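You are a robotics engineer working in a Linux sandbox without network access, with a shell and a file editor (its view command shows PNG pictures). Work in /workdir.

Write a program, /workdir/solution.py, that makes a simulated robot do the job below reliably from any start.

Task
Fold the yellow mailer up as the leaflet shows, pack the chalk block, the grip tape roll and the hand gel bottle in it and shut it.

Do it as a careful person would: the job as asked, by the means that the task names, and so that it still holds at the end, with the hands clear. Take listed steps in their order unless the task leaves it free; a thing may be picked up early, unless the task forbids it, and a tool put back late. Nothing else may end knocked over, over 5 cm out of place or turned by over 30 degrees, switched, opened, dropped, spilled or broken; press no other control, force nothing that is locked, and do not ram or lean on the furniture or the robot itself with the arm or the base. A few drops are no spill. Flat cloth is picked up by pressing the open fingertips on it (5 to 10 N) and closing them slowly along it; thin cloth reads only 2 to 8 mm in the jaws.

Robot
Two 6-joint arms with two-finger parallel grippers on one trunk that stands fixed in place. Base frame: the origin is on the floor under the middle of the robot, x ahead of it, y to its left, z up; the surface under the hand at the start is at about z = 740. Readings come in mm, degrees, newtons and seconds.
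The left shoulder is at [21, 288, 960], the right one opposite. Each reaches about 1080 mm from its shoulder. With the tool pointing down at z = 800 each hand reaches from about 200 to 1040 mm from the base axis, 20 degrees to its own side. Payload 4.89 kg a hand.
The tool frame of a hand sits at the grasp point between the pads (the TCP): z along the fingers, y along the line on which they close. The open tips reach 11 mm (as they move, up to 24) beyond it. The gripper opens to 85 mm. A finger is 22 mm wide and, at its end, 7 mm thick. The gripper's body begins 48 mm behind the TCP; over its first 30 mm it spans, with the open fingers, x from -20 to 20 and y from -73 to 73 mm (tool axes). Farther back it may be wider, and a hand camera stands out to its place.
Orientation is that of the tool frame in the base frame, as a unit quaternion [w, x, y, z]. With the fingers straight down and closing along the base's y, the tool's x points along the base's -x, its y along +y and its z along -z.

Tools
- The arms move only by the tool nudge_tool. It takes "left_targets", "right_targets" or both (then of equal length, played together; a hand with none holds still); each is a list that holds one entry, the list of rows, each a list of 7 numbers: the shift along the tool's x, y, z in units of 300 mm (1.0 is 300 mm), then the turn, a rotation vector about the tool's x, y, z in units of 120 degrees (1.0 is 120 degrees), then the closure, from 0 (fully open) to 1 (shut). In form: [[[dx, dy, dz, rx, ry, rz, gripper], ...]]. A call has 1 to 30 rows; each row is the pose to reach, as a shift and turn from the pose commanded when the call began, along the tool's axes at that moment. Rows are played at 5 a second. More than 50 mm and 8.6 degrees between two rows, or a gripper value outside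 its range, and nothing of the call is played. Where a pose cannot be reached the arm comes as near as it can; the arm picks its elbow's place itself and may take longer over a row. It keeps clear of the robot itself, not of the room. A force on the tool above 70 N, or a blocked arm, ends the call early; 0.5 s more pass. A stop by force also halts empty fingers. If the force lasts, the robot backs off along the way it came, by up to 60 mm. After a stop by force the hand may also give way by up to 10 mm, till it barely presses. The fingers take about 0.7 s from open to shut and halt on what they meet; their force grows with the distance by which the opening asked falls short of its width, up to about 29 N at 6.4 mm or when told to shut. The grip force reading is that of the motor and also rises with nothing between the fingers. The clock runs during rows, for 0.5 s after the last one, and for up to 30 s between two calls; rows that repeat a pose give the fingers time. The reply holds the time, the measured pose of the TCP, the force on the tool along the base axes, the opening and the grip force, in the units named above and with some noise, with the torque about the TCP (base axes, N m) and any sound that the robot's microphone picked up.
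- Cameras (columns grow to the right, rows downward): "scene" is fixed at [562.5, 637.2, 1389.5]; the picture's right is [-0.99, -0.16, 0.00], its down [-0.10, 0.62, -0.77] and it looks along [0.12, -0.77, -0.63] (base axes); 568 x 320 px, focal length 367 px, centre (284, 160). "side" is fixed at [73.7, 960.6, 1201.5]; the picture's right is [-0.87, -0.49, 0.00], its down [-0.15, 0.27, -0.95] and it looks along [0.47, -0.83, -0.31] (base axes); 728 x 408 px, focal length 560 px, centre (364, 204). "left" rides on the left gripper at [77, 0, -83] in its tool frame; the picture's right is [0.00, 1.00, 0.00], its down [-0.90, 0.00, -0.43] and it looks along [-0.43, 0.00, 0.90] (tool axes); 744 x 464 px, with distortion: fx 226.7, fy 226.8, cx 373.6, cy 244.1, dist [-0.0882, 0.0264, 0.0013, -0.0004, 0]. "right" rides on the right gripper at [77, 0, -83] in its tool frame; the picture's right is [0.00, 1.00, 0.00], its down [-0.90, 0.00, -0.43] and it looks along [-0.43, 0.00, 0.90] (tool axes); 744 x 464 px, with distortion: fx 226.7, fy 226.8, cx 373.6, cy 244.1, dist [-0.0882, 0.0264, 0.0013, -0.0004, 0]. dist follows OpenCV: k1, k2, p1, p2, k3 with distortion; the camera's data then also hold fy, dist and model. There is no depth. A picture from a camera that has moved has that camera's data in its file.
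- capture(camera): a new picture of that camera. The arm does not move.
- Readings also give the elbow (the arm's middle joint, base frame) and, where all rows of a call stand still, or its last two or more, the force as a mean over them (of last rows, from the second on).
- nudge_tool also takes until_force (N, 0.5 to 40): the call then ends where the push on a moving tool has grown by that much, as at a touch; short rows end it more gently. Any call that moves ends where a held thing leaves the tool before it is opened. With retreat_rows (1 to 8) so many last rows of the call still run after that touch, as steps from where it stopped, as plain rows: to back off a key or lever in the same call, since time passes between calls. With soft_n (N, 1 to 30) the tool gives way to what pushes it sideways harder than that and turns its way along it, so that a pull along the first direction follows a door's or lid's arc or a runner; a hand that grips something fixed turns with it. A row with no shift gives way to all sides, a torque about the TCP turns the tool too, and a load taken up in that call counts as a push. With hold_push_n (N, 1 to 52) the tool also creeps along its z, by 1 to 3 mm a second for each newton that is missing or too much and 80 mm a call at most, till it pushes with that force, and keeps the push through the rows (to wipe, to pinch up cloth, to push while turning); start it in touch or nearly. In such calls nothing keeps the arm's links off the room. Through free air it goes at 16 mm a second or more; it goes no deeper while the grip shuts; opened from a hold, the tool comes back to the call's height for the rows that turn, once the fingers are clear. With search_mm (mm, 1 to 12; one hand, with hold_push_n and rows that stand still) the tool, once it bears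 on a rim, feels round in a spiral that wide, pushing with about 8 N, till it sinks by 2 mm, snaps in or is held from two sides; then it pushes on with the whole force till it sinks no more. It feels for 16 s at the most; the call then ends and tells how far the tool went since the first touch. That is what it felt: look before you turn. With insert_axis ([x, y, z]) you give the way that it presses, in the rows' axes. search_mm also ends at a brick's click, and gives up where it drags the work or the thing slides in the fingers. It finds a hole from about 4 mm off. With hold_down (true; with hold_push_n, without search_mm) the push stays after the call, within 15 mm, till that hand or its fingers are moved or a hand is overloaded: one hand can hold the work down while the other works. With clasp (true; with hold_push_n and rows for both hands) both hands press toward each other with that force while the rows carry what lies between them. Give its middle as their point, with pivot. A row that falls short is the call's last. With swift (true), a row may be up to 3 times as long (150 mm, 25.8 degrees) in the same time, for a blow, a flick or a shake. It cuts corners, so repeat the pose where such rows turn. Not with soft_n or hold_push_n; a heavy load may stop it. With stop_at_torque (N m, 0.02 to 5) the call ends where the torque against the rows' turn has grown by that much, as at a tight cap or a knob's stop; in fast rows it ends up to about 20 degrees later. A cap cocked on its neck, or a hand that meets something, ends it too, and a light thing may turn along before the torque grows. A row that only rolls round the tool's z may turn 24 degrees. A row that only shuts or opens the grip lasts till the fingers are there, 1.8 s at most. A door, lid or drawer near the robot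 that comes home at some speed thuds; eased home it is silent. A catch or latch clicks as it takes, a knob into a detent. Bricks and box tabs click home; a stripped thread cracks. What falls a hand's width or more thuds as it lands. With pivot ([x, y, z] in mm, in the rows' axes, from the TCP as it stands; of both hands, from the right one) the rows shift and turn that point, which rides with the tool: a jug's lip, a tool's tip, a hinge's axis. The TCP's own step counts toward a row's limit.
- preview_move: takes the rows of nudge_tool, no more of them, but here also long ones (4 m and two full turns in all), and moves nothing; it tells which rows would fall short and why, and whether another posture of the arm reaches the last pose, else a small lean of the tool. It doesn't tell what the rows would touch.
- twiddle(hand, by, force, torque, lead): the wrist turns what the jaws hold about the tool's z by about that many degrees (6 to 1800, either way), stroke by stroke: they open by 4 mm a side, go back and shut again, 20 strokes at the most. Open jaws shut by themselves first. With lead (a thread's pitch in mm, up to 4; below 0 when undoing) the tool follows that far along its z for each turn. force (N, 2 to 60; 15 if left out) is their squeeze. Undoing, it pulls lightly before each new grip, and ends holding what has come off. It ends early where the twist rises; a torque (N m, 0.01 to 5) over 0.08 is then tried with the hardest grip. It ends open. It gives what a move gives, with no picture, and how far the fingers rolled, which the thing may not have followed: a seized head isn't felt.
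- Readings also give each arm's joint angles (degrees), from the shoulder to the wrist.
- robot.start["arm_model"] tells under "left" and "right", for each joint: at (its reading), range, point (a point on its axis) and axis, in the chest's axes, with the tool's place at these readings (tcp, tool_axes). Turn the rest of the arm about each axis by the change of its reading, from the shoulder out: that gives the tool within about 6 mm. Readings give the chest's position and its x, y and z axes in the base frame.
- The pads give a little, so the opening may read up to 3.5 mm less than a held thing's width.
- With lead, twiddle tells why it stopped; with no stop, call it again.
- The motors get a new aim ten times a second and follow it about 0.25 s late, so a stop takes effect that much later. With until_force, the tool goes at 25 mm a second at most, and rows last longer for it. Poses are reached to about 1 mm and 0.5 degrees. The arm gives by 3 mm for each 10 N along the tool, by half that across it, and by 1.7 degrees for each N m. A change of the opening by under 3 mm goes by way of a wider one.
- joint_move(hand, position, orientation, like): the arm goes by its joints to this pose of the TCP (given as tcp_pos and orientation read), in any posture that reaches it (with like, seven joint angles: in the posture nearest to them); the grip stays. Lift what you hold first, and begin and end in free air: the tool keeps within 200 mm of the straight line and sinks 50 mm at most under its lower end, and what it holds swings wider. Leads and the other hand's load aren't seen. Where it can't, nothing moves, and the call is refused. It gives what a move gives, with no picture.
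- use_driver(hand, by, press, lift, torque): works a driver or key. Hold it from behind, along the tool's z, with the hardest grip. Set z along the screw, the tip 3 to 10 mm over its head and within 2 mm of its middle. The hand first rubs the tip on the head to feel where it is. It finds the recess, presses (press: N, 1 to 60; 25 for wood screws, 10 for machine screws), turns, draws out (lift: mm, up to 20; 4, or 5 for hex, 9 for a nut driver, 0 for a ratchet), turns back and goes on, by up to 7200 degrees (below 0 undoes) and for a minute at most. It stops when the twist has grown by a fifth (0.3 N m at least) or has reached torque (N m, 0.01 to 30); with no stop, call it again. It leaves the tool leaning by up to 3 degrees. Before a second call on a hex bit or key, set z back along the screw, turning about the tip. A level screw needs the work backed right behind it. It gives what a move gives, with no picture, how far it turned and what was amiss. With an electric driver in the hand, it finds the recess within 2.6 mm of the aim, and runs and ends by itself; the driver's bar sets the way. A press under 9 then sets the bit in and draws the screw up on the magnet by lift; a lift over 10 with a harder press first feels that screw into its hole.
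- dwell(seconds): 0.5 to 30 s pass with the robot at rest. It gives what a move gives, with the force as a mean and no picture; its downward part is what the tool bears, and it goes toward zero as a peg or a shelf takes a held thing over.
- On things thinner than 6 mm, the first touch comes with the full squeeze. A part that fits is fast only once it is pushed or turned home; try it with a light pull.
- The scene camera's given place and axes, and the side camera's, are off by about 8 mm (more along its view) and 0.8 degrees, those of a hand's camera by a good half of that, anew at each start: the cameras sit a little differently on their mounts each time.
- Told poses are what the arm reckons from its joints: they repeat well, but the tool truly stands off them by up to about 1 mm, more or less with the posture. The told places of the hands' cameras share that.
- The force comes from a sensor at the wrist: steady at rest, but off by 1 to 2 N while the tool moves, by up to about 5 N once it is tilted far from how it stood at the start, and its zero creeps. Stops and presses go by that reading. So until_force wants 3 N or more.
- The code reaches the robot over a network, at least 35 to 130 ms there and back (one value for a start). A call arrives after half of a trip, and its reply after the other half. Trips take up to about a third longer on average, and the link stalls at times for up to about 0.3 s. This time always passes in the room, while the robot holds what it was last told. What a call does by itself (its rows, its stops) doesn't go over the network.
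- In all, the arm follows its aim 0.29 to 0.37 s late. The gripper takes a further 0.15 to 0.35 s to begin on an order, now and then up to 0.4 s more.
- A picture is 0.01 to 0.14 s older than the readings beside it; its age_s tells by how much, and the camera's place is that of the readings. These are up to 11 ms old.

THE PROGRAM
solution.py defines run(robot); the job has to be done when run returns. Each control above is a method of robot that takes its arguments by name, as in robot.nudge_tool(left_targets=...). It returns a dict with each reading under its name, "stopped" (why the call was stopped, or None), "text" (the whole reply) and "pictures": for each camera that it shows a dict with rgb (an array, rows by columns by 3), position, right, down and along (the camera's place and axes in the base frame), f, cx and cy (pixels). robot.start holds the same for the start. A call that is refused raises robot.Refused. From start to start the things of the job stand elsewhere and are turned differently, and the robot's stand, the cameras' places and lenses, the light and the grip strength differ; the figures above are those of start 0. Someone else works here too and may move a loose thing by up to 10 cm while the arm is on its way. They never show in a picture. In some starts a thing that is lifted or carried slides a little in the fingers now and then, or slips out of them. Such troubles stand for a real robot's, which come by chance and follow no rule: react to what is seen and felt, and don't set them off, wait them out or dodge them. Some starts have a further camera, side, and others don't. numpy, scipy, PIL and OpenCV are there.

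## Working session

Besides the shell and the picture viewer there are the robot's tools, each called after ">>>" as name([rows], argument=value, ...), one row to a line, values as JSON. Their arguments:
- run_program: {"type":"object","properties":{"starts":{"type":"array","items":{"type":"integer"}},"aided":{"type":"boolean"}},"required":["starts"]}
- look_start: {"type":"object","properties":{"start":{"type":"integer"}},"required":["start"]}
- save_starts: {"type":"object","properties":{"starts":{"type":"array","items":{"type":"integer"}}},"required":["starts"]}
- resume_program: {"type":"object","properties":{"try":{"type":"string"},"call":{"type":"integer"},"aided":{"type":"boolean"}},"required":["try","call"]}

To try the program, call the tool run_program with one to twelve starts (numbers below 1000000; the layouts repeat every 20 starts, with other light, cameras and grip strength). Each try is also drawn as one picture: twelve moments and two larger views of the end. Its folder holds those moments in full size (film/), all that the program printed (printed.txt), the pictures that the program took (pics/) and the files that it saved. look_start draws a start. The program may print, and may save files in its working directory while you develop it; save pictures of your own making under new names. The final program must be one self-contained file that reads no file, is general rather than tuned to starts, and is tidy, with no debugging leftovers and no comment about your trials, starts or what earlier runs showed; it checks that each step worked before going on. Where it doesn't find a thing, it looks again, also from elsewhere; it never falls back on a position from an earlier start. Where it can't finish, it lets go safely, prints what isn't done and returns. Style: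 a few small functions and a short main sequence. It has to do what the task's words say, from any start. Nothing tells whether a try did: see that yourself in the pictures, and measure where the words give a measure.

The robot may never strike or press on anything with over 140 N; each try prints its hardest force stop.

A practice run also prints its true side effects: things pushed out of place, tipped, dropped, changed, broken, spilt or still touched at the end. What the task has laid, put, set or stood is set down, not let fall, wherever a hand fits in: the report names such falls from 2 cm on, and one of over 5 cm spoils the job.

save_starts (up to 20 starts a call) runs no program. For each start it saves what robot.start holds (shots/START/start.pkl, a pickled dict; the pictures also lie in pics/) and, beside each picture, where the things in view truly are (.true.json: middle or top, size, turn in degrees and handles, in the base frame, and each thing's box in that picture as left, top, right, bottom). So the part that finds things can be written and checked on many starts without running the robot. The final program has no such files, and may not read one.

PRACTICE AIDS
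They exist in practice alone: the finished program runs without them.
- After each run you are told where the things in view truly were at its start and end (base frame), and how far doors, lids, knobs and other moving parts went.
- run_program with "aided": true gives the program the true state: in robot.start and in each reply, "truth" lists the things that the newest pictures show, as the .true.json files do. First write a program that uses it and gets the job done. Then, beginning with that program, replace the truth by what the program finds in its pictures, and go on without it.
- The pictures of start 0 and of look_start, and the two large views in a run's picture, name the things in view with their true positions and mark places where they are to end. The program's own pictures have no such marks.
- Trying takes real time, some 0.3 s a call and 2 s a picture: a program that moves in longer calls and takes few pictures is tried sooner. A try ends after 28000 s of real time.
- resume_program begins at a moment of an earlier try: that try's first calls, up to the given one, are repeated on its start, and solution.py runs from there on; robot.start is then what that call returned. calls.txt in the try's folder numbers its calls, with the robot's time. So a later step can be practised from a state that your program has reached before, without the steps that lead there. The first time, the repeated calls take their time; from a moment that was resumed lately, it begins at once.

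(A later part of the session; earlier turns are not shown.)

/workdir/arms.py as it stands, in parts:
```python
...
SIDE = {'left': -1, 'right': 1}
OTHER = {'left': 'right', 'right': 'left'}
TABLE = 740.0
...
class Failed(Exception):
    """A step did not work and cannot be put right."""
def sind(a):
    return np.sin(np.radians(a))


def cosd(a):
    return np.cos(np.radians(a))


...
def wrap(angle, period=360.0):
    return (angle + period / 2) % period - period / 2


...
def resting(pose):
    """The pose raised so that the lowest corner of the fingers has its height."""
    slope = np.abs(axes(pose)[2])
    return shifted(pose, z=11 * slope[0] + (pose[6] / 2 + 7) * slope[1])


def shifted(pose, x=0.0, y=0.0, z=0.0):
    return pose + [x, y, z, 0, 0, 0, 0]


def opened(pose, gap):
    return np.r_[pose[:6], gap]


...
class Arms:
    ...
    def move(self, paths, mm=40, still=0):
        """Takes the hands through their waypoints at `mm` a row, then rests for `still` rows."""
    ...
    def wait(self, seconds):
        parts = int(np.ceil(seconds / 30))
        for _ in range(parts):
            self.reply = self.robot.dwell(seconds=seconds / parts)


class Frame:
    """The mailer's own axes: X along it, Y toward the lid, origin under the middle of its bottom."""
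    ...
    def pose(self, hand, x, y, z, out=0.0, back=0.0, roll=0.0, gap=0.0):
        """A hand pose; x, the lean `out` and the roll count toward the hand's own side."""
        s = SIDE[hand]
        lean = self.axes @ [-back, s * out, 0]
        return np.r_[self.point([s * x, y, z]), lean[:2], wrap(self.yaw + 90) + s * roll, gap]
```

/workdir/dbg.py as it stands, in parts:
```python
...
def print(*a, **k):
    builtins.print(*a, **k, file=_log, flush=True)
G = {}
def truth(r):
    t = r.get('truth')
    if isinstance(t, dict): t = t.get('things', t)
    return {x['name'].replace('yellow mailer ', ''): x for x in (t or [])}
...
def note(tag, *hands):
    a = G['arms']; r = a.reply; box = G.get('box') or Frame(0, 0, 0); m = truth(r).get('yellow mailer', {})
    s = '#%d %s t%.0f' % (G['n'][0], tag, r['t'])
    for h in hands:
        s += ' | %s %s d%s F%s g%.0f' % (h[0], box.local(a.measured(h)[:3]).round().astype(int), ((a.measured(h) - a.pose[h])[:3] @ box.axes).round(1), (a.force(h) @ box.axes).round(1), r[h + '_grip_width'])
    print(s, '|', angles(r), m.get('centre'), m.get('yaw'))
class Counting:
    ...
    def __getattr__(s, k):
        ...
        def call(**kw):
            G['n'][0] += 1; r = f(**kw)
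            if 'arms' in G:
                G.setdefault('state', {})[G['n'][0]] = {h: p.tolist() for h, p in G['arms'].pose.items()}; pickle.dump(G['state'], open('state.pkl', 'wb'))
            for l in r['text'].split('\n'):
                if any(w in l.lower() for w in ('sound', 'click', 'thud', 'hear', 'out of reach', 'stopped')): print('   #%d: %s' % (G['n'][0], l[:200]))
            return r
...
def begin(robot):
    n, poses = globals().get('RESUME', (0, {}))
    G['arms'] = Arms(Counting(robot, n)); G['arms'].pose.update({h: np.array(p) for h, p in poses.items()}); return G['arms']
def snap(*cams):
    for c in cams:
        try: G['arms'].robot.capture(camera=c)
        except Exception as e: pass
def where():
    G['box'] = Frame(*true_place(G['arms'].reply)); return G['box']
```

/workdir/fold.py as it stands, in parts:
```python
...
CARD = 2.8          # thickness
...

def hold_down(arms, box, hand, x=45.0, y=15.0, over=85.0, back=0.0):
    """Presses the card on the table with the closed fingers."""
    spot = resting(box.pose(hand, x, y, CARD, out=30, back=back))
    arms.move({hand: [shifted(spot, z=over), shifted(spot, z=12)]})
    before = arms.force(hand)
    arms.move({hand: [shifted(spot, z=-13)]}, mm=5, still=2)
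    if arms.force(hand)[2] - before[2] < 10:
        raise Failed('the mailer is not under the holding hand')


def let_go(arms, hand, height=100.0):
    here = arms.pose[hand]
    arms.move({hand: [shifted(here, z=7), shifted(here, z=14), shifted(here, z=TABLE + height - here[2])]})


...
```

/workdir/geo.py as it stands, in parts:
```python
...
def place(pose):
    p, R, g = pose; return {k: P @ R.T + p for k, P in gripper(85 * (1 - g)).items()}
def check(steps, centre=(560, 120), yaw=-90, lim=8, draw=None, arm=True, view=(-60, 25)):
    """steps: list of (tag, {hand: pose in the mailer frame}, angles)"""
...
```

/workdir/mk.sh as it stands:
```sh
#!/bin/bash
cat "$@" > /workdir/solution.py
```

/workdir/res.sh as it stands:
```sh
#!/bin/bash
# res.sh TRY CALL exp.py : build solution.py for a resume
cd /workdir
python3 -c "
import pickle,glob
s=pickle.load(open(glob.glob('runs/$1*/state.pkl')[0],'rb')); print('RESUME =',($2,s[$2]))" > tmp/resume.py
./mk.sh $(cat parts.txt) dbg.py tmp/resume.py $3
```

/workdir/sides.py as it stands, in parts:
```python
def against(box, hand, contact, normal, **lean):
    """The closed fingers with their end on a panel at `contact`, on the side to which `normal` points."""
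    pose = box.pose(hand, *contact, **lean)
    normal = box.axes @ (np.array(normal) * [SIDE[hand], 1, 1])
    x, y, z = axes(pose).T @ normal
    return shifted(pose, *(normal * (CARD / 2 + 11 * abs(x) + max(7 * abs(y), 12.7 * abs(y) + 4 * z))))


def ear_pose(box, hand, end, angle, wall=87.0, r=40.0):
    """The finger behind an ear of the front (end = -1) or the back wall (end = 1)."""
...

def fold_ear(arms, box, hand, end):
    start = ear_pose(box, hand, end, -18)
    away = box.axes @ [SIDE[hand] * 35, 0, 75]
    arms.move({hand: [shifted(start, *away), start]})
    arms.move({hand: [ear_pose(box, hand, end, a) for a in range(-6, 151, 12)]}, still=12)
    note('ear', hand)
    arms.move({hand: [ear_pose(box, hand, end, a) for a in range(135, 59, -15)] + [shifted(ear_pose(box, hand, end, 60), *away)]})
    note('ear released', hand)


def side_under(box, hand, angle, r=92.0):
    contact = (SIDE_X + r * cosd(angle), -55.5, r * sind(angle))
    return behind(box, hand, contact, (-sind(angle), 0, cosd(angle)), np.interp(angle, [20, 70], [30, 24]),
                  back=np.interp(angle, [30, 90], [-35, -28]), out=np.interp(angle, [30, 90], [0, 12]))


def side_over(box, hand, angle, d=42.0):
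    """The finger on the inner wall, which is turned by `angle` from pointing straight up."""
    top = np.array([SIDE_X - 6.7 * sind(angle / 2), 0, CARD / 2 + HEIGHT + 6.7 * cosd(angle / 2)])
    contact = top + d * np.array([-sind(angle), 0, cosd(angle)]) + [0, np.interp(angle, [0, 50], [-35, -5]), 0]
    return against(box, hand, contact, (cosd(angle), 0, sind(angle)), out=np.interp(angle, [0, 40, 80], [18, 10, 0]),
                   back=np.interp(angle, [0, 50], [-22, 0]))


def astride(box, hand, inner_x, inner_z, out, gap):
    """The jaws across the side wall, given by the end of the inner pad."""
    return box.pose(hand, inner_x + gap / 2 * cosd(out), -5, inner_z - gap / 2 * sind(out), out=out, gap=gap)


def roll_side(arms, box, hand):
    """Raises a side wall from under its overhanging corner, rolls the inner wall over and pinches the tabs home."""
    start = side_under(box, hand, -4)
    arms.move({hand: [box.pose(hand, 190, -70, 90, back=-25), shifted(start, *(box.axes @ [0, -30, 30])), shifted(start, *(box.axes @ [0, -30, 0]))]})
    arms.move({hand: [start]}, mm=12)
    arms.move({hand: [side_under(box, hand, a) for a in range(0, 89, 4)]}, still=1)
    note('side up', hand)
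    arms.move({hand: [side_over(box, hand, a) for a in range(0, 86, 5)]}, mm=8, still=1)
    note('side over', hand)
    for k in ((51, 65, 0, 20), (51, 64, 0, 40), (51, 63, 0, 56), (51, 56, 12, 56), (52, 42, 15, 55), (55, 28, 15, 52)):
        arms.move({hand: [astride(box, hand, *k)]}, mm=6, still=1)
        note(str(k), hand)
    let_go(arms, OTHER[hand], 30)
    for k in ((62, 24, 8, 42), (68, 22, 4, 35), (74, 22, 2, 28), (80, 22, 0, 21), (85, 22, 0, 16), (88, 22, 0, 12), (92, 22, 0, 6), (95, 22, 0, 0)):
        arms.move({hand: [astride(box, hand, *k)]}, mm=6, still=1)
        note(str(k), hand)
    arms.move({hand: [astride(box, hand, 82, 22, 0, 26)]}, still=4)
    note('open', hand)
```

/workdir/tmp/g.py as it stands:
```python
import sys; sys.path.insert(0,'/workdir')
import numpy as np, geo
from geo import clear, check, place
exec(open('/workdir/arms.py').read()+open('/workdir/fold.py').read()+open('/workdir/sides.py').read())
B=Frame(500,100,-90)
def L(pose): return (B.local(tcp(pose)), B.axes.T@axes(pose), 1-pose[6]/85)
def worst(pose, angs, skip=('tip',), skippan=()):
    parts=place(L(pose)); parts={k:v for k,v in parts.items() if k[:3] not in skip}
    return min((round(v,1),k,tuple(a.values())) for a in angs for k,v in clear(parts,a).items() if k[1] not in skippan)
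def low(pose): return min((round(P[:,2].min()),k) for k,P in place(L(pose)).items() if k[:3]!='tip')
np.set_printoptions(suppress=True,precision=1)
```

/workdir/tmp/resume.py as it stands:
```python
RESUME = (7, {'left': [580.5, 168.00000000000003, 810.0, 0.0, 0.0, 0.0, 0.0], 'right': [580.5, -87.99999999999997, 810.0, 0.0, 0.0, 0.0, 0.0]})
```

View /workdir/start0/pics/000_scene.png

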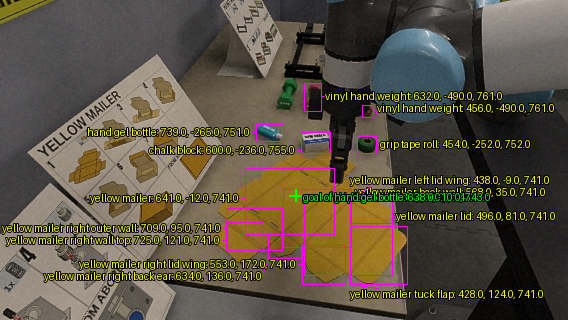

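```bash
cd /workdir && cat geo.py | head -150
```

```text
"""offline kinematics and clearance checks"""
import numpy as np, pickle, cv2
from scipy.spatial.transform import Rotation as Rot
from scipy.spatial import cKDTree
from scipy.optimize import least_squares
S0 = pickle.load(open('/workdir/shots/0/start.pkl', 'rb'))
def rot(ax, deg): return Rot.from_rotvec(np.asarray(ax, float) * np.radians(deg)).as_matrix()
def fk(h, q):
    m = S0['arm_model'][h]; R = np.eye(3); t = np.zeros(3); pts = []; axs = []
    for i in range(7):
        p = np.array(m['point'][i]); a = np.array(m['axis'][i])
        pts.append(R @ p + t); axs.append(R @ a)
        if i == 2: continue
        Ri = rot(a / np.linalg.norm(a), q[i] - m['at'][i]); t = t + R @ (p - Ri @ p); R = R @ Ri
    o = np.array([0, 0, 960.])
    return R @ np.array(m['tcp']) + t + o, R @ np.array(m['tool_axes']).T, np.array(pts) + o, np.array(axs)
def ik(h, p, R, q0=None):
    m = S0['arm_model'][h]; q0 = np.array(m['at'] if q0 is None else q0, float); idx = [0, 1, 3, 4, 5, 6]
    def f(x):
        q = q0.copy(); q[idx] = x; pp, RR, _, _ = fk(h, q)
        return np.r_[pp - p, 200 * Rot.from_matrix(RR.T @ R).as_rotvec()]
    lo = np.array(m['range'])[idx, 0]; hi = np.array(m['range'])[idx, 1]
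    r = least_squares(f, np.clip(q0[idx], lo + .1, hi - .1), bounds=(lo, hi), xtol=1e-5, ftol=1e-5, max_nfev=40); q = q0.copy(); q[idx] = r.x
    return q, np.linalg.norm(r.fun)
def boxpts(lo, hi, d=4):
    ax = [np.linspace(a, b, max(2, int(abs(b - a) / d) + 1)) for a, b in zip(lo, hi)]
    G = np.stack(np.meshgrid(*ax, indexing='ij'), -1); m = np.ones(G.shape[:3], bool); m[1:-1, 1:-1, 1:-1] = False
    return G[m]
def linkpts(a, b, r, xw):
    a = np.array(a); b = np.array(b); out = []
    for t in np.linspace(0, 1, 12):
        c = a + (b - a) * t
        for an in np.arange(0, 360, 45):
            for x in np.linspace(-xw, xw, 5): out.append([x, c[0] + r * np.cos(np.radians(an)), c[1] + r * np.sin(np.radians(an))])
    return np.array(out)
def cyl(r, z0, z1):
    return np.array([[r * np.cos(a), r * np.sin(a), z] for a in np.linspace(0, 6.28, 28) for z in np.linspace(z0, z1, int(abs(z1 - z0) / 8) + 2)])
_c = {}
def gripper(w):
    w = round(w)
    if w in _c: return _c[w]
    y = w / 2 + 7.4; z = -77.7 + np.sqrt(57.5 ** 2 - (y - 13.2) ** 2); tip = z + 44.4
    an = np.arctan2(37, 44) - np.arctan2(y - 13.2, z + 77.7); d = np.array([30.6 + 31.5 * np.cos(an) + 3.8 * np.sin(an), -83.7 + 31.5 * np.sin(an) - 3.8 * np.cos(an)])
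    P = {}
    for s, n in ((1, '+'), (-1, '-')):
        M = np.array([1, s, 1])
        P['tip' + n] = np.vstack([boxpts((-11, w / 2, tip - 37.5), (11, w / 2 + 7, tip), 3), boxpts((-11, w / 2 + 7, tip - 40), (11, w / 2 + 12.7, tip - 4), 3)]) * M
        P['link' + n] = np.vstack([linkpts((y, z), (y + 18, z - 6.5), 6, 13.5), linkpts((y + 18, z - 6.5), d, 6, 13.5), linkpts(d, (30.6, -83.7), 7, 12), linkpts((y, z), (13.2, -77.7), 6, 19.5)]) * M
    P['body'] = np.vstack([boxpts((-20, -40, -95), (20, 40, -60), 6), boxpts((-32, -42, -115), (32, 42, -78), 6), cyl(38, -142, -110)])
    P['cam'] = np.vstack([boxpts((-16, -22, -28), (16, 22, 2), 5) @ rot([0, 1, 0], -25.5).T + [77, 0, -83], boxpts((35, -12, -135), (80, 12, -110), 6)])
    P['wrist'] = cyl(42, -295, -142)
    _c[w] = P; return P
def seg(a, b, r):
    a = np.array(a); b = np.array(b); z = (b - a) / np.linalg.norm(b - a); x = np.cross(z, [0.3, 0.5, 0.8]); x /= np.linalg.norm(x); y = np.cross(z, x)
    return np.array([a + (b - a) * t + r * (np.cos(an) * x + np.sin(an) * y) for t in np.linspace(0, 1, int(np.linalg.norm(b - a) / 15) + 2) for an in np.linspace(0, 6.28, 16)])
def armpts(h, q):
    _, _, p, a = fk(h, q); u = p[5] - p[4]; u /= np.linalg.norm(u); v = p[6] - p[5]; v = v - (v @ a[6]) * a[6]; v /= np.linalg.norm(v)
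    return {'w2': np.vstack([seg(p[5] - 55 * v, p[5] + 100 * v, 42)]), 'w1': seg(p[4] - 55 * u, p[5], 42), 'fore': seg(p[3] + 0 * u, p[4], 42)}
def mir(P): return [(-x, y) for x, y in P][::-1]
def sym(P): return list(P) + mir(P)
EAR = [(94.8, 62), (146, 62), (149, 65), (149, 96), (123, 109.5), (94.8, 111.5)]
WING = [(86.5, 116), (96, 118.5), (106, 126), (118, 141), (132, 166), (132, 205), (86.5, 221)]
PAN = {'base': (None, None, None, sym([(98.3, -59), (98.3, 59)])),
       'front': ('base', (0, -59), (-1, 0), sym([(94.8, -114), (94.8, -59)])),
       'back': ('base', (0, 59), (1, 0), sym([(94.8, 59), (94.8, 114.3)])),
       'lid': ('back', (0, 114.3), (1, 0), sym([(86.5, 114.3), (86.5, 228.8)])),
       'tuck': ('lid', (0, 228.8), (1, 0), sym([(83, 228.8), (83, 258), (77, 272), (64, 277)]))}
for n, s in (('R', 1), ('L', -1)):
    f = (lambda P: P) if s > 0 else mir
    PAN['fear' + n] = ('front', (s * 94.8, 0), (0, -s), f([(x, -y) for x, y in EAR][::-1]))
    PAN['bear' + n] = ('back', (s * 94.8, 0), (0, -s), f(EAR))
    PAN['outer' + n] = ('base', (s * 98.3, 0), (0, -s), f([(98.3, -60.5), (153.3, -60.5), (153.3, 60.5), (98.3, 60.5)]))
    PAN['top' + n] = ('outer' + n, (s * 153.3, 0), (0, -s), f([(153.3, -57), (160, -57), (160, 57), (153.3, 57)]))
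    PAN['inner' + n] = ('top' + n, (s * 160, 0), (0, -s), f([(160, -57), (214, -54), (214, 54), (160, 57)]))
    PAN['wing' + n] = ('lid', (s * 86.5, 0), (0, -s), f(WING))
def panel_frames(ang):
    F = {}
    for n, (par, piv, ax, _) in PAN.items():
        if par is None: F[n] = (np.eye(3), np.zeros(3)); continue
        R0, t0 = F[par]; p = np.array([*piv, 1.4]); Ri = rot([*ax, 0], ang.get(n, 0)); F[n] = (R0 @ Ri, t0 + R0 @ (p - Ri @ p))
    return F
def polydist(P, poly):
    poly = np.array(poly); d = np.full(len(P), 1e9); ins = np.ones(len(P), bool)
    for a, b in zip(poly, np.roll(poly, -1, 0)):
        e = b - a; t = np.clip((P - a) @ e / (e @ e), 0, 1); d = np.minimum(d, np.linalg.norm(P - a - t[:, None] * e, axis=1))
        ins &= (e[0] * (P[:, 1] - a[1]) - e[1] * (P[:, 0] - a[0])) >= 0
    return np.where(ins, 0, d)
def clear(parts, ang):
    out = {}
    for n, (R, t) in panel_frames(ang).items():
        for k, P in parts.items():
            Q = (P - t) @ R; out[k, n] = np.hypot(polydist(Q[:, :2], PAN[n][3]), np.maximum(0, abs(Q[:, 2] - 1.4) - 1.4)).min()
    return out
def place(pose):
    p, R, g = pose; return {k: P @ R.T + p for k, P in gripper(85 * (1 - g)).items()}
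def check(steps, centre=(560, 120), yaw=-90, lim=8, draw=None, arm=True, view=(-60, 25)):
    """steps: list of (tag, {hand: pose in the mailer frame}, angles)"""
    M = rot([0, 0, 1], yaw); O = np.array([*centre, 740.]); q = {'left': None, 'right': None}; tiles = []
    for tag, hands, ang in steps:
        line = str(tag); allp = {}
        for h, pose in hands.items():
            parts = place(pose)
            if arm:
                q[h], err = ik(h, O + M @ pose[0], M @ pose[1], q[h])
                parts.update({k: (P - O) @ M for k, P in armpts(h, q[h]).items()})
                line += ' | %s q%s%s' % (h[0], q[h][[3, 4, 5, 6]].round().astype(int), ' UNREACH %.0f' % err if err > 1 else '')
            else: line += ' | ' + h[0]
            allp[h] = parts
            c = clear(parts, ang); line += ''.join(' %s/%s:%.0f' % (k + (v,)) for k, v in c.items() if v < (lim if k[0][:3] != 'tip' else 3))
            line += ''.join(' %s/z:%.0f' % (k, P[:, 2].min()) for k, P in parts.items() if k[:3] != 'tip' and P[:, 2].min() < (35 if k[:4] == 'link' else 55))
        if len(allp) == 2:
            best = min((cKDTree(a).query(b)[0].min(), ka, kb) for ka, a in allp['left'].items() for kb, b in allp['right'].items())
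            line += ' || hands %.0f %s %s' % best
        print(line)
        if draw: tiles.append(render(allp, ang, str(tag), view))
    if draw:
        while len(tiles) % 4: tiles.append(tiles[0] * 0)
        cv2.imwrite(draw, np.vstack([np.hstack(tiles[i:i + 4]) for i in range(0, len(tiles), 4)]))
def render(allp, ang, tag, view, s=0.9):
    az, el = np.radians(view); d = np.array([np.cos(az) * np.cos(el), np.sin(az) * np.cos(el), np.sin(el)]); r = np.array([-np.sin(az), np.cos(az), 0]); u = np.cross(d, r)
    im = np.full((360, 440, 3), 255, np.uint8); pr = lambda P: np.stack([220 + s * P @ r, 280 - s * P @ u], -1)
    for n, (R, t) in panel_frames(ang).items():
        P = np.array([(x, y, 1.4) for x, y in PAN[n][3]]) @ R.T + t; cv2.polylines(im, [pr(P).astype(np.int32)], True, (0, 140, 220), 1, cv2.LINE_AA)
    for h, parts in allp.items():
        for k, P in parts.items():
            uv = pr(P).astype(int); m = (uv[:, 0] >= 0) & (uv[:, 0] < 440) & (uv[:, 1] >= 0) & (uv[:, 1] < 360)
            im[uv[m, 1], uv[m, 0]] = (0, 150, 0) if k == 'cam' else ((200, 0, 0) if h == 'left' else (0, 0, 200))
    cv2.putText(im, tag, (5, 15), 0, .5, (0, 0, 0)); return im
```

```bash
cd /workdir && python3 -c "
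import json,glob
for s in range(20):
    t=json.load(open(glob.glob('shots/%d/pics/*scene*.true.json'%s)[0])); t=t.get('things',t) if isinstance(t,dict) else t
    if s==18:
        for x in t:
            if 'mailer ' not in x['name']: print(x)
    print(s,[(x['name'][:5],x['centre'],x.get('yaw')) for x in t if x['name'] in('chalk block','grip tape roll','hand gel bottle')])
"
cat > tmp/h4.py <<'E'
exec(open('/workdir/tmp/g.py').read())
W={'back':83,'front':84,'fearR':90,'bearR':90,'outerR':90,'topR':70,'innerR':110}
hold=L(resting(B.pose('right',40,-5,CARD,out=25,roll=90)))
st=[]
for e in (90,150): st.append(('f%d'%e,{'right':hold,'left':L(ear_pose(B,'left',-1,e))},{**W,'fearL':max(e,0)}))
for e in (90,150): st.append(('b%d'%e,{'right':hold,'left':L(ear_pose(B,'left',1,e))},{**W,'fearL':85,'bearL':max(e,0)}))
W.update(fearL=90,bearL=90)
for a in (85,): st.append(('o%d'%a,{'right':hold,'left':L(side_over(B,'left',a))},{**W,'outerL':90,'topL':a/2,'innerL':a/2}))
for a,k in ((85,(51,63,0,56)),(135,(55,28,15,52))): st.append(('a%d'%a,{'right':hold,'left':L(astride(B,'left',*k))},{**W,'outerL':90,'topL':a/2,'innerL':a/2}))
st.append(('n',{'right':hold,'left':L(B.pose('left',118,60,120,out=30))},W))
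check(st,centre=(456,40),draw='/workdir/tmp/chk.png',view=(-75,20))
E
python3 tmp/h4.py
```

```text
0 [('chalk', [600.0, -236.0, 755.0], -159.0), ('grip ', [454.0, -252.0, 752.0], 126.0), ('hand ', [739.0, -265.0, 751.0], 152.0)]
1 [('chalk', [922.0, -264.0, 755.0], -13.0), ('grip ', [711.0, -144.0, 752.0], -121.0), ('hand ', [921.0, -152.0, 751.0], -154.0)]
2 [('chalk', [816.0, -147.0, 755.0], 84.0), ('grip ', [683.0, -44.0, 752.0], -45.0), ('hand ', [630.0, -189.0, 751.0], -89.0)]
3 [('chalk', [579.0, -207.0, 755.0], 131.0), ('grip ', [814.0, -116.0, 752.0], -34.0), ('hand ', [682.0, -106.0, 751.0], -77.0)]
4 [('chalk', [645.0, -215.0, 755.0], -115.0), ('grip ', [811.0, -24.0, 752.0], -62.0), ('hand ', [804.0, -195.0, 751.0], 62.0)]
5 [('chalk', [644.0, -88.0, 755.0], -65.0), ('grip ', [768.0, -119.0, 752.0], -16.0), ('hand ', [888.0, 3.0, 751.0], -40.0)]
6 [('chalk', [656.0, -95.0, 755.0], 155.0), ('grip ', [812.0, -188.0, 752.0], 163.0), ('hand ', [639.0, -203.0, 751.0], 40.0)]
7 [('chalk', [679.0, -101.0, 755.0], -19.0), ('grip ', [877.0, -146.0, 752.0], -88.0), ('hand ', [858.0, -49.0, 751.0], 30.0)]
8 [('chalk', [615.0, -193.0, 755.0], -151.0), ('grip ', [647.0, -72.0, 752.0], -41.0), ('hand ', [784.0, -107.0, 751.0], -82.0)]
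9 [('chalk', [600.0, -215.0, 755.0], 135.0), ('grip ', [724.0, -269.0, 752.0], 72.0), ('hand ', [897.0, -203.0, 751.0], 165.0)]
10 [('chalk', [684.0, -58.0, 755.0], -162.0), ('grip ', [811.0, -66.0, 752.0], -85.0), ('hand ', [560.0, -152.0, 751.0], -52.0)]
11 [('chalk', [555.0, -212.0, 755.0], -133.0), ('grip ', [730.0, -186.0, 752.0], -83.0), ('hand ', [870.0, -125.0, 751.0], -121.0)]
12 [('chalk', [907.0, -31.0, 755.0], 33.0), ('grip ', [799.0, -197.0, 752.0], 82.0), ('hand ', [950.0, -199.0, 751.0], -48.0)]
13 [('chalk', [694.0, -302.0, 755.0], -5.0), ('grip ', [923.0, -282.0, 752.0], -81.0), ('hand ', [824.0, -198.0, 751.0], 158.0)]
14 [('chalk', [453.0, -217.0, 755.0], 118.0), ('grip ', [781.0, -125.0, 752.0], -128.0), ('hand ', [554.0, -299.0, 751.0], 38.0)]
15 [('chalk', [923.0, -355.0, 755.0], 84.0), ('grip ', [811.0, -356.0, 752.0], 40.0), ('hand ', [827.0, -229.0, 751.0], -38.0)]
16 [('chalk', [578.0, -194.0, 755.0], -34.0), ('grip ', [786.0, -278.0, 752.0], -42.0), ('hand ', [683.0, -254.0, 751.0], 128.0)]
17 [('chalk', [670.0, -273.0, 755.0], -99.0), ('grip ', [1002.0, -115.0, 752.0], 145.0), ('hand ', [855.0, -244.0, 751.0], -176.0)]
{'name': 'yellow mailer', 'centre': [629.0, 56.0, 741.0], 'size': [196.0, 118.0, 3.0], 'yaw': -95.0, 'tilt': 0, 'foot_top_z': [740.0, 743.0], 'box': [245, 176, 302, 244]}
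{'name': 'chalk block', 'centre': [527.0, -310.0, 755.0], 'size': [75.0, 50.0, 30.0], 'yaw': 124.0, 'tilt': 0, 'foot_top_z': [740.0, 770.0], 'box': [328, 103, 336, 112]}
{'name': 'grip tape roll', 'centre': [633.0, -220.0, 752.0], 'size': [51.0, 51.0, 25.0], 'yaw': -27.0, 'tilt': 0, 'foot_top_z': [740.0, 765.0]}
{'name': 'hand gel bottle', 'centre': [755.0, -178.0, 751.0], 'size': [85.0, 40.0, 22.0], 'yaw': 43.0, 'tilt': 0, 'foot_top_z': [740.0, 762.0], 'box': [240, 127, 267, 145]}
{'name': 'vinyl hand weight', 'centre': [594.0, -490.0, 764.0], 'size': [55.0, 135.0, 48.0], 'yaw': 0.0, 'tilt': 0, 'foot_top_z': [740.0, 788.0], 'box': [307, 54, 328, 91]}
{'name': 'vinyl hand weight', 'centre': [506.0, -490.0, 761.0], 'size': [49.0, 130.0, 42.0], 'yaw': 0.0, 'tilt': 0, 'foot_top_z': [740.0, 782.0], 'box': [333, 60, 351, 95]}
18 [('chalk', [527.0, -310.0, 755.0], 124.0), ('grip ', [633.0, -220.0, 752.0], -27.0), ('hand ', [755.0, -178.0, 751.0], 43.0)]
19 [('chalk', [589.0, -209.0, 755.0], 42.0), ('grip ', [752.0, -199.0, 752.0], 11.0), ('hand ', [831.0, -114.0, 751.0], -8.0)]
f90 | r q[125 165  67 -65] tip+/base:0 tip-/base:0 link+/topR:6 link-/topR:6 link+/innerR:5 link-/innerR:5 link+/z:34 link-/z:34 | l q[139 165  74  10] tip-/fearL:0 || hands 127 tip- tip+
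f150 | r q[125 165  67 -65] tip+/base:0 tip-/base:0 link+/topR:6 link-/topR:6 link+/innerR:5 link-/innerR:5 link+/z:34 link-/z:34 | l q[132 156  79  18] link+/fearL:8 tip-/fearL:1 link-/fearL:4 || hands 80 link- body
b90 | r q[125 165  67 -65] tip+/base:0 tip-/base:0 link+/topR:6 link-/topR:6 link+/innerR:5 link-/innerR:5 link+/z:34 link-/z:34 | l q[139 172  62   5] tip-/bearL:0 || hands 127 tip- tip-
b150 | r q[125 165  67 -65] tip+/base:0 tip-/base:0 link+/topR:6 link-/topR:6 link+/innerR:5 link-/innerR:5 link+/z:34 link-/z:34 | l q[132 172  82  19] tip-/bearL:1 || hands 79 link- body
o85 | r q[125 165  67 -65] tip+/base:0 tip-/base:0 link+/topR:6 link-/topR:6 link+/innerR:5 link-/innerR:5 link+/z:34 link-/z:34 | l q[120 138  90  25] tip+/innerL:1 tip-/innerL:0 || hands 53 link- body
a85 | r q[125 165  67 -65] tip+/base:0 tip-/base:0 link+/topR:6 link-/topR:6 link+/innerR:5 link-/innerR:5 link+/z:34 link-/z:34 | l q[123 140  90  22] tip-/innerL:0 || hands 73 link- body
a135 | r q[125 165  67 -65] tip+/base:0 tip-/base:0 link+/topR:6 link-/topR:6 link+/innerR:5 link-/innerR:5 link+/z:34 link-/z:34 | l q[131 156  75  14] tip-/innerL:3 || hands 77 tip- tip+
n | r q[125 165  67 -65] tip+/base:0 tip-/base:0 link+/topR:6 link-/topR:6 link+/innerR:5 link-/innerR:5 link+/z:34 link-/z:34 | l q[125 136  60  -1] tip+/wingL:1 tip-/wingL:1 || hands 164 tip- body
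```

```bash
cd /workdir && python3 - <<'E'
s=open('fold.py').read()
s=s.replace("def hold_down(arms, box, hand, x=45.0, y=15.0, over=85.0, back=0.0):","def hold_down(arms, box, hand, x=45.0, y=15.0, over=85.0, **lean):")
s=s.replace("spot = resting(box.pose(hand, x, y, CARD, out=30, back=back))","spot = resting(box.pose(hand, x, y, CARD, **{'out': 30, **lean}))")
open('fold.py','w').write(s)
s=open('sides.py').read()
i=s.index('def fold_ear(')
j=s.index('def side_under')
s=s[:i]+'''def fold_ear(arms, box, hand, end):
    def ear(angle):
        return ear_pose(box, hand, end, angle)

    away = box.axes @ [SIDE[hand] * 35, 0, 75]
    arms.move({hand: [shifted(ear(-18), *away), *map(ear, range(-18, 151, 12))]}, still=12)
    note('ear', hand)
    arms.move({hand: [*map(ear, range(135, 59, -15)), shifted(ear(60), *away)]})


def square_walls(arms, box, hand):
    """Nudges the front and the back wall upright, so that the ears lie low enough for the side walls."""
    def at(x, y, z):
        return box.pose(hand, x, y, z, out=25)

    arms.move({hand: [at(190, 60, 130), at(190, 108, 125), at(118, 108, 120), at(118, 90, 120), at(118, 75, 120), at(118, 60, 120)]}, mm=25, still=2)
    note('back nudged', hand)
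    arms.move({hand: [at(118, 80, 120), at(118, 100, 120), at(190, 100, 125), at(170, -90, 100), at(60, -90, 85), at(60, -90, 46)]}, mm=30)
    arms.move({hand: [at(60, -70, 46)]}, mm=5, still=2)
    note('front nudged', hand)
    arms.move({hand: [at(60, -80, 46), at(60, -90, 50), at(60, -90, 90)]})
    note('nudged', hand)


'''+s[j:]
i=s.index('def roll_side')
s=s[:i]+'''def roll_side(arms, box, hand):
    """Raises a side wall from under its overhanging corner, rolls the inner wall over and pinches the tabs home."""
    start = side_under(box, hand, -4)
    arms.move({hand: [box.pose(hand, 190, -90, 90, back=-25), shifted(start, *(box.axes @ [0, -30, 30])), shifted(start, *(box.axes @ [0, -30, 0]))]})
    arms.move({hand: [side_under(box, hand, a) for a in range(-4, 89, 4)]}, mm=12, still=1)
    note('side up', hand)
    arms.move({hand: [side_over(box, hand, a) for a in range(0, 86, 5)]}, mm=8, still=1)
    note('side over', hand)
    down = (51, 65, 0, 20), (51, 64, 0, 40), (51, 63, 0, 56), (51, 56, 12, 56), (52, 42, 15, 56), (55, 28, 15, 52)
    arms.move({hand: [astride(box, hand, *k) for k in down for _ in range(2)]}, mm=6)
    note('astride', hand)
    let_go(arms, OTHER[hand])
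    shut = (62, 24, 8, 42), (68, 22, 4, 35), (74, 22, 2, 28), (80, 22, 0, 21), (85, 22, 0, 16), (88, 22, 0, 12), (92, 22, 0, 6), (95, 22, 0, 0)
    arms.move({hand: [astride(box, hand, *k) for k in shut for _ in range(3)]}, still=2)
    note('pinched', hand)
'''
open('sides.py','w').write(s)
s=open('dbg.py').read()
s=s.replace("            for l in r['text']","            _all.write('#%d %s %s\\n' % (G['n'][0], k, r['text'][:3000])); _all.flush()\n            for l in r['text']").replace("G = {}","G = {}; _all = open('texts.txt', 'w')")
open('dbg.py','w').write(s)
E
cat > pack.py <<'E'


# ---------------------------------------------------------------- packing
# name: size, height of the finger ends on it, turn of the jaws in the box, where it is set down, X to which it is pushed
ITEMS = {'hand gel bottle': ((85, 40, 22), 6, 0, (-28, 7), -57),
         'chalk block': ((75, 50, 30), 13, 0, (14, 7), -9),
         'grip tape roll': ((51, 51, 25), 13, 90, (49, -9), None)}


def drag_box(arms, box, goal, hand):
    """Draws the box to `goal` by the side wall that the hand is pinching, and lets go of it."""
    def grip(frame, z, gap):
        return frame.pose(hand, 95, -5, z, gap=gap)

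    arms.move({hand: [grip(box, 23.5, 0), grip(goal, 23.5, 0), grip(goal, 22, 0)]}, mm=15, still=1)
    arms.move({hand: [grip(goal, 22, 30)] * 5 + [grip(goal, 120, 30)]})


def pack_item(arms, box, name, place):
    size, height, spin, put, push = ITEMS[name]
    roll = spin if size[0] == size[1] else wrap(place[2], 180)

    def over(z, gap):
        return np.r_[place[:2], TABLE + z, 0, 0, roll, gap]

    def inside(x, z, gap, roll=spin):
        return box.pose('right', x, put[1], z, roll=roll, gap=gap)

    tight, loose = size[1] - 7, size[1] + 7
    arms.move({'right': [over(130, 85)]})
    snap('right')
    arms.move({'right': [over(50, 85), over(height + 13, 85), over(height, size[1] + 14)]}, mm=20, still=2)
    arms.move({'right': [over(height, tight)]}, still=4)
    note('gripped', 'right')
    arms.move({'right': [over(height + 8, tight), over(110, tight), inside(put[0], 110, tight)]}, mm=30)
    snap('right', 'left')
    arms.move({'right': [inside(put[0], height + 20, tight), inside(put[0], height + 9, tight), inside(put[0], height + CARD + 0.5, tight)]}, mm=15, still=2)
    note('down', 'right')
    arms.move({'right': [inside(put[0], height + CARD + 0.5, loose)] * 5 + [inside(put[0], 75, loose)]}, mm=20)
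    if push is not None:
        start, end = put[0] + size[1] / 2 + 21, push + size[1] / 2 + 12.5
        arms.move({'right': [inside(start, 70, 0)] * 4 + [inside(start, 15, 0)]}, mm=20)
        arms.move({'right': [inside(start, 8, 0), inside(end, 8, 0), inside(end, 8, 0), inside(end + 6, 10, 0)]}, mm=6)
        arms.move({'right': [inside(end + 6, 110, 0)]})
    note('packed', 'right')
E
cat > lid.py <<'E'


# ---------------------------------------------------------------- lid
HINGE = np.array([0.0, 65.3, 56.4])     # of the lid, on the back wall
LID = 114.5                             # crease to crease
OPEN = -6.0                             # the open lid's tilt toward the front


def along(tilt):
    return np.array([0.0, -sind(tilt), cosd(tilt)])


def outward(tilt):
    return np.array([0.0, cosd(tilt), sind(tilt)])


def grip_wall(arms, box, hand):
    def grip(z, gap):
        return box.pose(hand, 95, -22, z, back=-40, gap=gap)

    arms.move({hand: [grip(130, 34), grip(60, 34), grip(42, 34)]}, mm=30, still=1)
    arms.move({hand: [grip(42, 0)]}, still=5)
    note('wall gripped', hand)
    if not 5 < arms.reply[hand + '_grip_width'] < 14:
        raise Failed('the side wall is not between the fingers')


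def release_wall(arms, box, hand):
    loose = opened(arms.pose[hand], 30)
    arms.move({hand: [loose] * 4 + [shifted(loose, *(70 * box.axes @ along(40))), box.pose(hand, 200, -100, 130, back=-20, gap=30)]})


def fold_wing(arms, box, hand):
    def wing(angle):
        side = np.array([1.0, 0, 0])
        contact = HINGE + [86.5, 0, 0] + 52 * along(OPEN) + 35 * (cosd(angle) * side - sind(angle) * outward(OPEN))
        contact[1] -= np.interp(angle, [0, 20, 60, 110], [0, 14, 12, 0])
        return against(box, hand, contact, sind(angle) * side + cosd(angle) * outward(OPEN),
                       out=np.interp(angle, [45, 90, 150], [45, 35, 25]), back=np.interp(angle, [45, 140], [0, -25]))

    away = box.axes @ [SIDE[hand] * 60, 0, 20]
    arms.move({hand: [box.pose(hand, 200, 0, 130, out=30), shifted(wing(-18), *away), wing(-18)]})
    for a in range(0, 150, 50):
        arms.move({hand: [*map(wing, range(a, a + 51, 10))]}, mm=10, still=12 * (a == 100))
        note('wing', hand)
    arms.move({hand: [*map(wing, range(135, 59, -15)), shifted(wing(60), *away)]})
    note('wing released', hand)


def fold_tuck(arms, box, hand):
    crease = HINGE + LID * along(OPEN) + [25, 0, 0]

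    def gripping(angle, d, gap):
        return box.pose(hand, *(crease + d * along(OPEN + angle)), back=-OPEN - angle, roll=90, gap=gap)

    def over(ahead, up, lean, gap):
        """Jaws across the lid's top, given by the end of the front pad."""
        tilt = OPEN + lean
        middle = crease - ahead * outward(OPEN) + up * along(OPEN) + gap / 2 * outward(tilt)
        return box.pose(hand, *middle, back=-tilt, roll=90, gap=gap)

    arms.move({hand: [box.pose(hand, 170, 60, 250, roll=60, gap=45), gripping(0, 80, 45), gripping(0, 14, 45)]}, mm=30, still=1)
    arms.move({hand: [gripping(0, 14, 0)]}, still=6)
    note('tuck gripped', hand)
    arms.move({hand: [gripping(a, 14, 0) for a in range(0, 76, 3)]}, still=3)
    note('tuck 75', hand)
    arms.move({hand: [gripping(a, 14, 0) for a in range(70, 36, -6)] + [gripping(38, 14, 24)] * 4 + [gripping(38, 65, 24)]})
    note('tuck released', hand)
    arms.move({hand: [over(20, 60, 0, 56)] * 3})
    for k in ((20, 34, 0, 56), (27, 24, 0, 56), (32, 12, 0, 56), (33, 2, 0, 56), (33, -10, -12, 56), (32, -22, -15, 52), (28, -32, -12, 45),
              (20, -34, -6, 32), (13, -34, 0, 20), (8, -34, 0, 12)):
        arms.move({hand: [over(*k)]}, mm=5, still=1)
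        note(str(k), hand)
    arms.wait(10)
    arms.move({hand: [over(20, -34, 0, 32)] * 2 + [over(32, -30, -8, 50)] * 2 + [over(34, -10, -8, 56), over(34, 30, 0, 56)]}, mm=8)
    note('tuck free', hand)


def shut_lid(arms, box, hand):
    def pushing(tilt):
        contact = HINGE + np.interp(tilt, [0, 30, 65, 85], [102, 100, 90, 100]) * along(tilt)
        return against(box, hand, contact, outward(tilt), back=np.interp(tilt, [-10, 20], [12, 0]), roll=90)

    start = pushing(OPEN - 7)
    arms.move({hand: [shifted(start, z=50)] * 3 + [start]}, mm=20)
    arms.move({hand: [*map(pushing, range(-10, 41, 3))]}, still=1)
    note('lid 40', hand)
    release_wall(arms, box, OTHER[hand])
    for a in range(40, 90, 10):
        arms.move({hand: [*map(pushing, range(a, a + 11, 2))]}, still=1)
        note('lid %d' % (a + 10), hand)
    arms.move({hand: [pushing(93)]}, mm=2, still=5)
    note('lid 93', hand)
    snap('left', 'scene')
    arms.move({hand: [*map(pushing, range(92, 59, -4))]}, still=3)
    note('lid released', hand)
E
echo "arms.py fold.py sides.py pack.py lid.py" > parts.txt
cat > e9.py <<'E'


def item_place(arms, name):
    snap('scene'); arms.wait(.5)
    t = truth(arms.reply).get(name) or G.get(name)
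    return np.r_[t['centre'][:2], t['yaw']]


def run(robot):
    arms = begin(robot)
    G.update({'chalk block': dict(centre=[527, -310], yaw=124), 'grip tape roll': dict(centre=[633, -220], yaw=0), 'hand gel bottle': dict(centre=[755, -178], yaw=43)})
    try:
        box = where()
        let_go(arms, 'right'); arms.move({'left': [box.pose('left', 110, -40, 110, out=30)]})
        hold_down(arms, box, 'right', 30, -5, out=25, roll=90); note('held', 'right')
        fold_ear(arms, box, 'left', -1); fold_ear(arms, box, 'left', 1)
        square_walls(arms, box, 'left')
        roll_side(arms, box, 'left')
        arms.move({'right': [box.pose('right', 150, -40, 140)]})
        goal = Frame(620, 40, -90)
        drag_box(arms, box, goal, 'left'); G['box'] = box = goal
        arms.move({'left': [box.pose('left', 190, -20, 170, out=25, roll=90)]}); snap('left'); arms.wait(.5); note('moved')
        for name in ITEMS:
            pack_item(arms, box, name, item_place(arms, name))
        snap('left'); arms.wait(.5); note('all packed')
        print({k: (v['centre'], v['yaw']) for k, v in truth(arms.reply).items() if k in ITEMS})
    except Failed as e:
        print('FAILED', e); note('failed', 'left', 'right')
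E
cat > tmp/h5.py <<'E'
exec(open('/workdir/tmp/g.py').read()+open('/workdir/lid.py').read())
W={'back':83.5,'front':84,'fearR':90,'bearR':90,'outerR':90,'topR':70,'innerR':110,'fearL':90,'bearL':90,'outerL':90,'topL':70,'innerL':110}
hold=L(B.pose('left',95,-22,42,back=-40,gap=9))
def wing(angle,hand='right',box=B):
        side = np.array([1.0, 0, 0])
        contact = HINGE + [86.5, 0, 0] + 52 * along(OPEN) + 35 * (cosd(angle) * side - sind(angle) * outward(OPEN))
        return against(box, hand, contact, sind(angle) * side + cosd(angle) * outward(OPEN),
                       out=np.interp(angle, [45, 90, 150], [45, 35, 25]), back=np.interp(angle, [45, 140], [0, -25]))
st=[('w%d'%a,{'left':hold,'right':L(wing(a))},{**W,'wingR':a,'wingL':82}) for a in (0,50,90,120,150)]
W.update(wingR=82,wingL=82)
crease = HINGE + LID * along(OPEN) + [25, 0, 0]
for a in (0,40,75): st.append(('t%d'%a,{'left':hold,'right':L(B.pose('right', *(crease + 14 * along(OPEN + a)), back=-OPEN - a, roll=90, gap=3))},{**W,'tuck':a}))
def pushing(tilt):
        contact = HINGE + np.interp(tilt, [0, 30, 65, 85], [102, 100, 90, 100]) * along(tilt)
        return against(B, 'right', contact, outward(tilt), back=np.interp(tilt, [-10, 20], [12, 0]), roll=90)
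for a in (-6,20,40): st.append(('l%d'%a,{'left':hold,'right':L(pushing(a))},{**W,'tuck':100,'lid':a+6.5}))
check(st,centre=(620,40),draw='/workdir/tmp/chk.png',view=(-35,20))
E
python3 tmp/h5.py; ./res.sh 026 67 e9.py; python3 -m py_compile solution.py
```

```text
w0 | l q[127 202 103  16] link-/front:3 tip-/fearL:3 tip+/outerL:0 link+/outerL:5 tip+/topL:1 link+/topL:7 tip-/topL:1 link-/topL:7 tip-/innerL:0 link-/innerL:6 | r q[ 95 134  45   2] tip+/wingR:0 link+/wingR:7 tip-/wingR:0 || hands 205 link- tip+
w50 | l q[127 202 103  16] link-/front:3 tip-/fearL:3 tip+/outerL:0 link+/outerL:5 tip+/topL:1 link+/topL:7 tip-/topL:1 link-/topL:7 tip-/innerL:0 link-/innerL:6 | r q[101 139  46   3] tip+/wingR:0 || hands 183 link- tip+
w90 | l q[127 202 103  16] link-/front:3 tip-/fearL:3 tip+/outerL:0 link+/outerL:5 tip+/topL:1 link+/topL:7 tip-/topL:1 link-/topL:7 tip-/innerL:0 link-/innerL:6 | r q[108 157  58  13] tip+/wingR:0 || hands 152 link- tip+
w120 | l q[127 202 103  16] link-/front:3 tip-/fearL:3 tip+/outerL:0 link+/outerL:5 tip+/topL:1 link+/topL:7 tip-/topL:1 link-/topL:7 tip-/innerL:0 link-/innerL:6 | r q[110 169  66  19] tip+/wingR:0 || hands 136 link- tip+
w150 | l q[127 202 103  16] link-/front:3 tip-/fearL:3 tip+/outerL:0 link+/outerL:5 tip+/topL:1 link+/topL:7 tip-/topL:1 link-/topL:7 tip-/innerL:0 link-/innerL:6 | r q[109 173  74  21] tip+/wingR:0 tip-/wingR:3 || hands 114 link- cam
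t0 | l q[127 202 103  16] link-/front:3 tip-/fearL:3 tip+/outerL:0 link+/outerL:5 tip+/topL:1 link+/topL:7 tip-/topL:1 link-/topL:7 tip-/innerL:0 link-/innerL:6 | r q[ 55  94  88 -67] tip+/tuck:1 link+/tuck:8 tip-/tuck:0 link-/tuck:6 || hands 153 body tip+
t40 | l q[127 202 103  16] link-/front:3 tip-/fearL:3 tip+/outerL:0 link+/outerL:5 tip+/topL:1 link+/topL:7 tip-/topL:1 link-/topL:7 tip-/innerL:0 link-/innerL:6 | r q[ 93 156 106 -64] tip+/tuck:1 link+/tuck:8 tip-/tuck:0 link-/tuck:7 || hands 100 body link+
t75 | l q[127 202 103  16] link-/front:3 tip-/fearL:3 tip+/outerL:0 link+/outerL:5 tip+/topL:1 link+/topL:7 tip-/topL:1 link-/topL:7 tip-/innerL:0 link-/innerL:6 | r q[101 213 123 -76] tip+/tuck:0 link+/tuck:8 tip-/tuck:0 link-/tuck:7 || hands 36 wrist wrist
l-6 | l q[127 202 103  16] link-/front:3 tip-/fearL:3 tip+/outerL:0 link+/outerL:5 tip+/topL:1 link+/topL:7 tip-/topL:1 link-/topL:7 tip-/innerL:0 link-/innerL:6 | r q[ 44  87  86 -66] tip+/lid:0 tip+/tuck:2 || hands 149 body tip+
l20 | l q[127 202 103  16] link-/front:3 tip-/fearL:3 tip+/outerL:0 link+/outerL:5 tip+/topL:1 link+/topL:7 tip-/topL:1 link-/topL:7 tip-/innerL:0 link-/innerL:6 | r q[ 68 108  90 -63] tip+/lid:0 tip+/tuck:3 || hands 103 body tip+
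l40 | l q[127 202 103  16] link-/front:3 tip-/fearL:3 tip+/outerL:0 link+/outerL:5 tip+/topL:1 link+/topL:7 tip-/topL:1 link-/topL:7 tip-/innerL:0 link-/innerL:6 | r q[ 76 113  90 -62] tip+/lid:0 || hands 71 link- tip+
```

```bash
cd /workdir && sed -i 's/box.pose(hand, 95, -22, z, back=-40, gap=gap)/box.pose(hand, 95, -16, z, back=-36, gap=gap)/; s/+ \[25, 0, 0\]/+ [45, 0, 0]/; s/along(40)/along(36)/' lid.py && python3 - <<'E'
s=open('e9.py').read()
s=s.replace("    except Failed","""        arms.move({'left': [box.pose('left', 200, -60, 130, out=20)]})
        grip_wall(arms, box, 'right'); fold_wing(arms, box, 'left'); release_wall(arms, box, 'right')
        arms.move({'left': [box.pose('left', 170, -20, 140)]})
        grip_wall(arms, box, 'left'); fold_wing(arms, box, 'right'); snap('scene')
        fold_tuck(arms, box, 'right'); snap('scene')
        shut_lid(arms, box, 'right')
    except Failed""")
open('e9.py','w').write(s)
E
./res.sh 026 67 e9.py; python3 -m py_compile solution.py
```

```text
(no output)
```

>>> resume_program(try="026_start18", call=67, aided=true)

```text
start 18: the program ran to its end; ended at 232 s after 15 calls; force stops 0; side effects: kit box is still touched; kit box right inner is still touched; picture: runs/027_start18/film.png
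truly, at the start (base frame, mm): yellow mailer middle [629.0, 56.0, 741.0], turned -95.0 degrees; chalk block middle [527.0, -310.0, 755.0], turned 124.0 degrees; yellow mailer inside top [633.0, 55.0, 743.0], turned -95.0 degrees; grip tape roll middle [633.0, -220.0, 752.0], turned -27.0 degrees; hand gel bottle middle [755.0, -178.0, 751.0], turned 43.0 degrees; yellow mailer front wall middle [544.0, 63.0, 741.0], turned to 0.0 degrees (shut 90.0, open 0.0); yellow mailer left front ear middle [555.0, 184.0, 741.0], turned to -0.0 degrees (shut 90.0, open 0.0); yellow mailer left outer wall middle [640.0, 181.0, 741.0], turned to -0.0 degrees (shut 90.0, open 0.0); yellow mailer left wall top middle [643.0, 212.0, 741.0], turned to 0.0 degrees (shut 90.0, open 0.0); yellow mailer left inner wall middle [646.0, 242.0, 741.0], turned to 0.0 degrees (shut 90.0, open 0.0); yellow mailer right front ear middle [534.0, -57.0, 741.0], turned to -0.0 degrees (shut 90.0, open 0.0); yellow mailer back wall middle [716.0, 48.0, 741.0], turned to -0.0 degrees (shut 90.0, open 0.0); yellow mailer left back ear middle [725.0, 169.0, 741.0], turned to 0.0 degrees (shut 90.0, open 0.0); vinyl hand weight middle [594.0, -490.0, 764.0], turned 0.0 degrees; yellow mailer right outer wall middle [619.0, -70.0, 741.0], turned to -0.0 degrees (shut 90.0, open 0.0); vinyl hand weight middle [506.0, -490.0, 761.0], turned 0.0 degrees
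truly, at the end (base frame, mm): yellow mailer middle [457.0, 41.0, 741.0], turned -89.0 degrees; chalk block middle [527.0, -310.0, 755.0], turned 124.0 degrees; yellow mailer inside top [461.0, 41.0, 743.0], turned -89.0 degrees; grip tape roll middle [633.0, -220.0, 752.0], turned -27.0 degrees; hand gel bottle middle [755.0, -178.0, 751.0], turned 43.0 degrees; yellow mailer right inner wall middle [459.0, -39.0, 787.0], turned to 82.8 degrees (shut 90.0, open 0.0); yellow mailer right front ear middle [426.0, -56.0, 768.0], turned to 88.8 degrees (shut 90.0, open 0.0); yellow mailer right outer wall middle [460.0, -62.0, 769.0], turned to 81.3 degrees (shut 90.0, open 0.0); yellow mailer front wall middle [398.0, 39.0, 769.0], turned to 88.9 degrees (shut 90.0, open 0.0); yellow mailer right back ear middle [494.0, -54.0, 769.0], turned to 88.5 degrees (shut 90.0, open 0.0); yellow mailer right wall top middle [460.0, -64.0, 799.0], turned to 46.4 degrees (shut 90.0, open 0.0); yellow mailer back wall middle [518.0, 42.0, 769.0], turned to 87.2 degrees (shut 90.0, open 0.0); yellow mailer lid middle [520.0, 42.0, 854.0], turned to 1.3 degrees (shut 90.0, open 0.0); yellow mailer right lid wing middle [523.0, -65.0, 855.0], turned to -0.9 degrees (shut 90.0, open 0.0); yellow mailer left front ear middle [422.0, 138.0, 768.0], turned to 82.4 degrees (shut 90.0, open 0.0); yellow mailer left inner wall middle [453.0, 228.0, 742.0], turned to -0.0 degrees (shut 90.0, open 0.0)
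truly, parts that move: yellow mailer front wall turns from 90 (shut) to 0 (open) degrees: 0 at the start, -0.1 to 146.8 on the way, 88.9 at the end; yellow mailer left front ear turns from 90 (shut) to 0 (open) degrees: -0 at the start, -27.9 to 146.3 on the way, 82.4 at the end; yellow mailer left outer wall turns from 90 (shut) to 0 (open) degrees: -0 at the start, -0 to 0.5 on the way, 0.5 at the end; yellow mailer left wall top turns from 90 (shut) to 0 (open) degrees: 0 at the start, 0 to 0 on the way, -0 at the end; yellow mailer left inner wall turns from 90 (shut) to 0 (open) degrees: 0 at the start, 0 to 0 on the way, -0 at the end; yellow mailer right front ear turns from 90 (shut) to 0 (open) degrees: -0 at the start, -27.9 to 147.2 on the way, 88.8 at the end; yellow mailer back wall turns from 90 (shut) to 0 (open) degrees: -0 at the start, -0.3 to 144.6 on the way, 87.2 at the end; yellow mailer left back ear turns from 90 (shut) to 0 (open) degrees: 0 at the start, -19.7 to 143.9 on the way, 81 at the end
```

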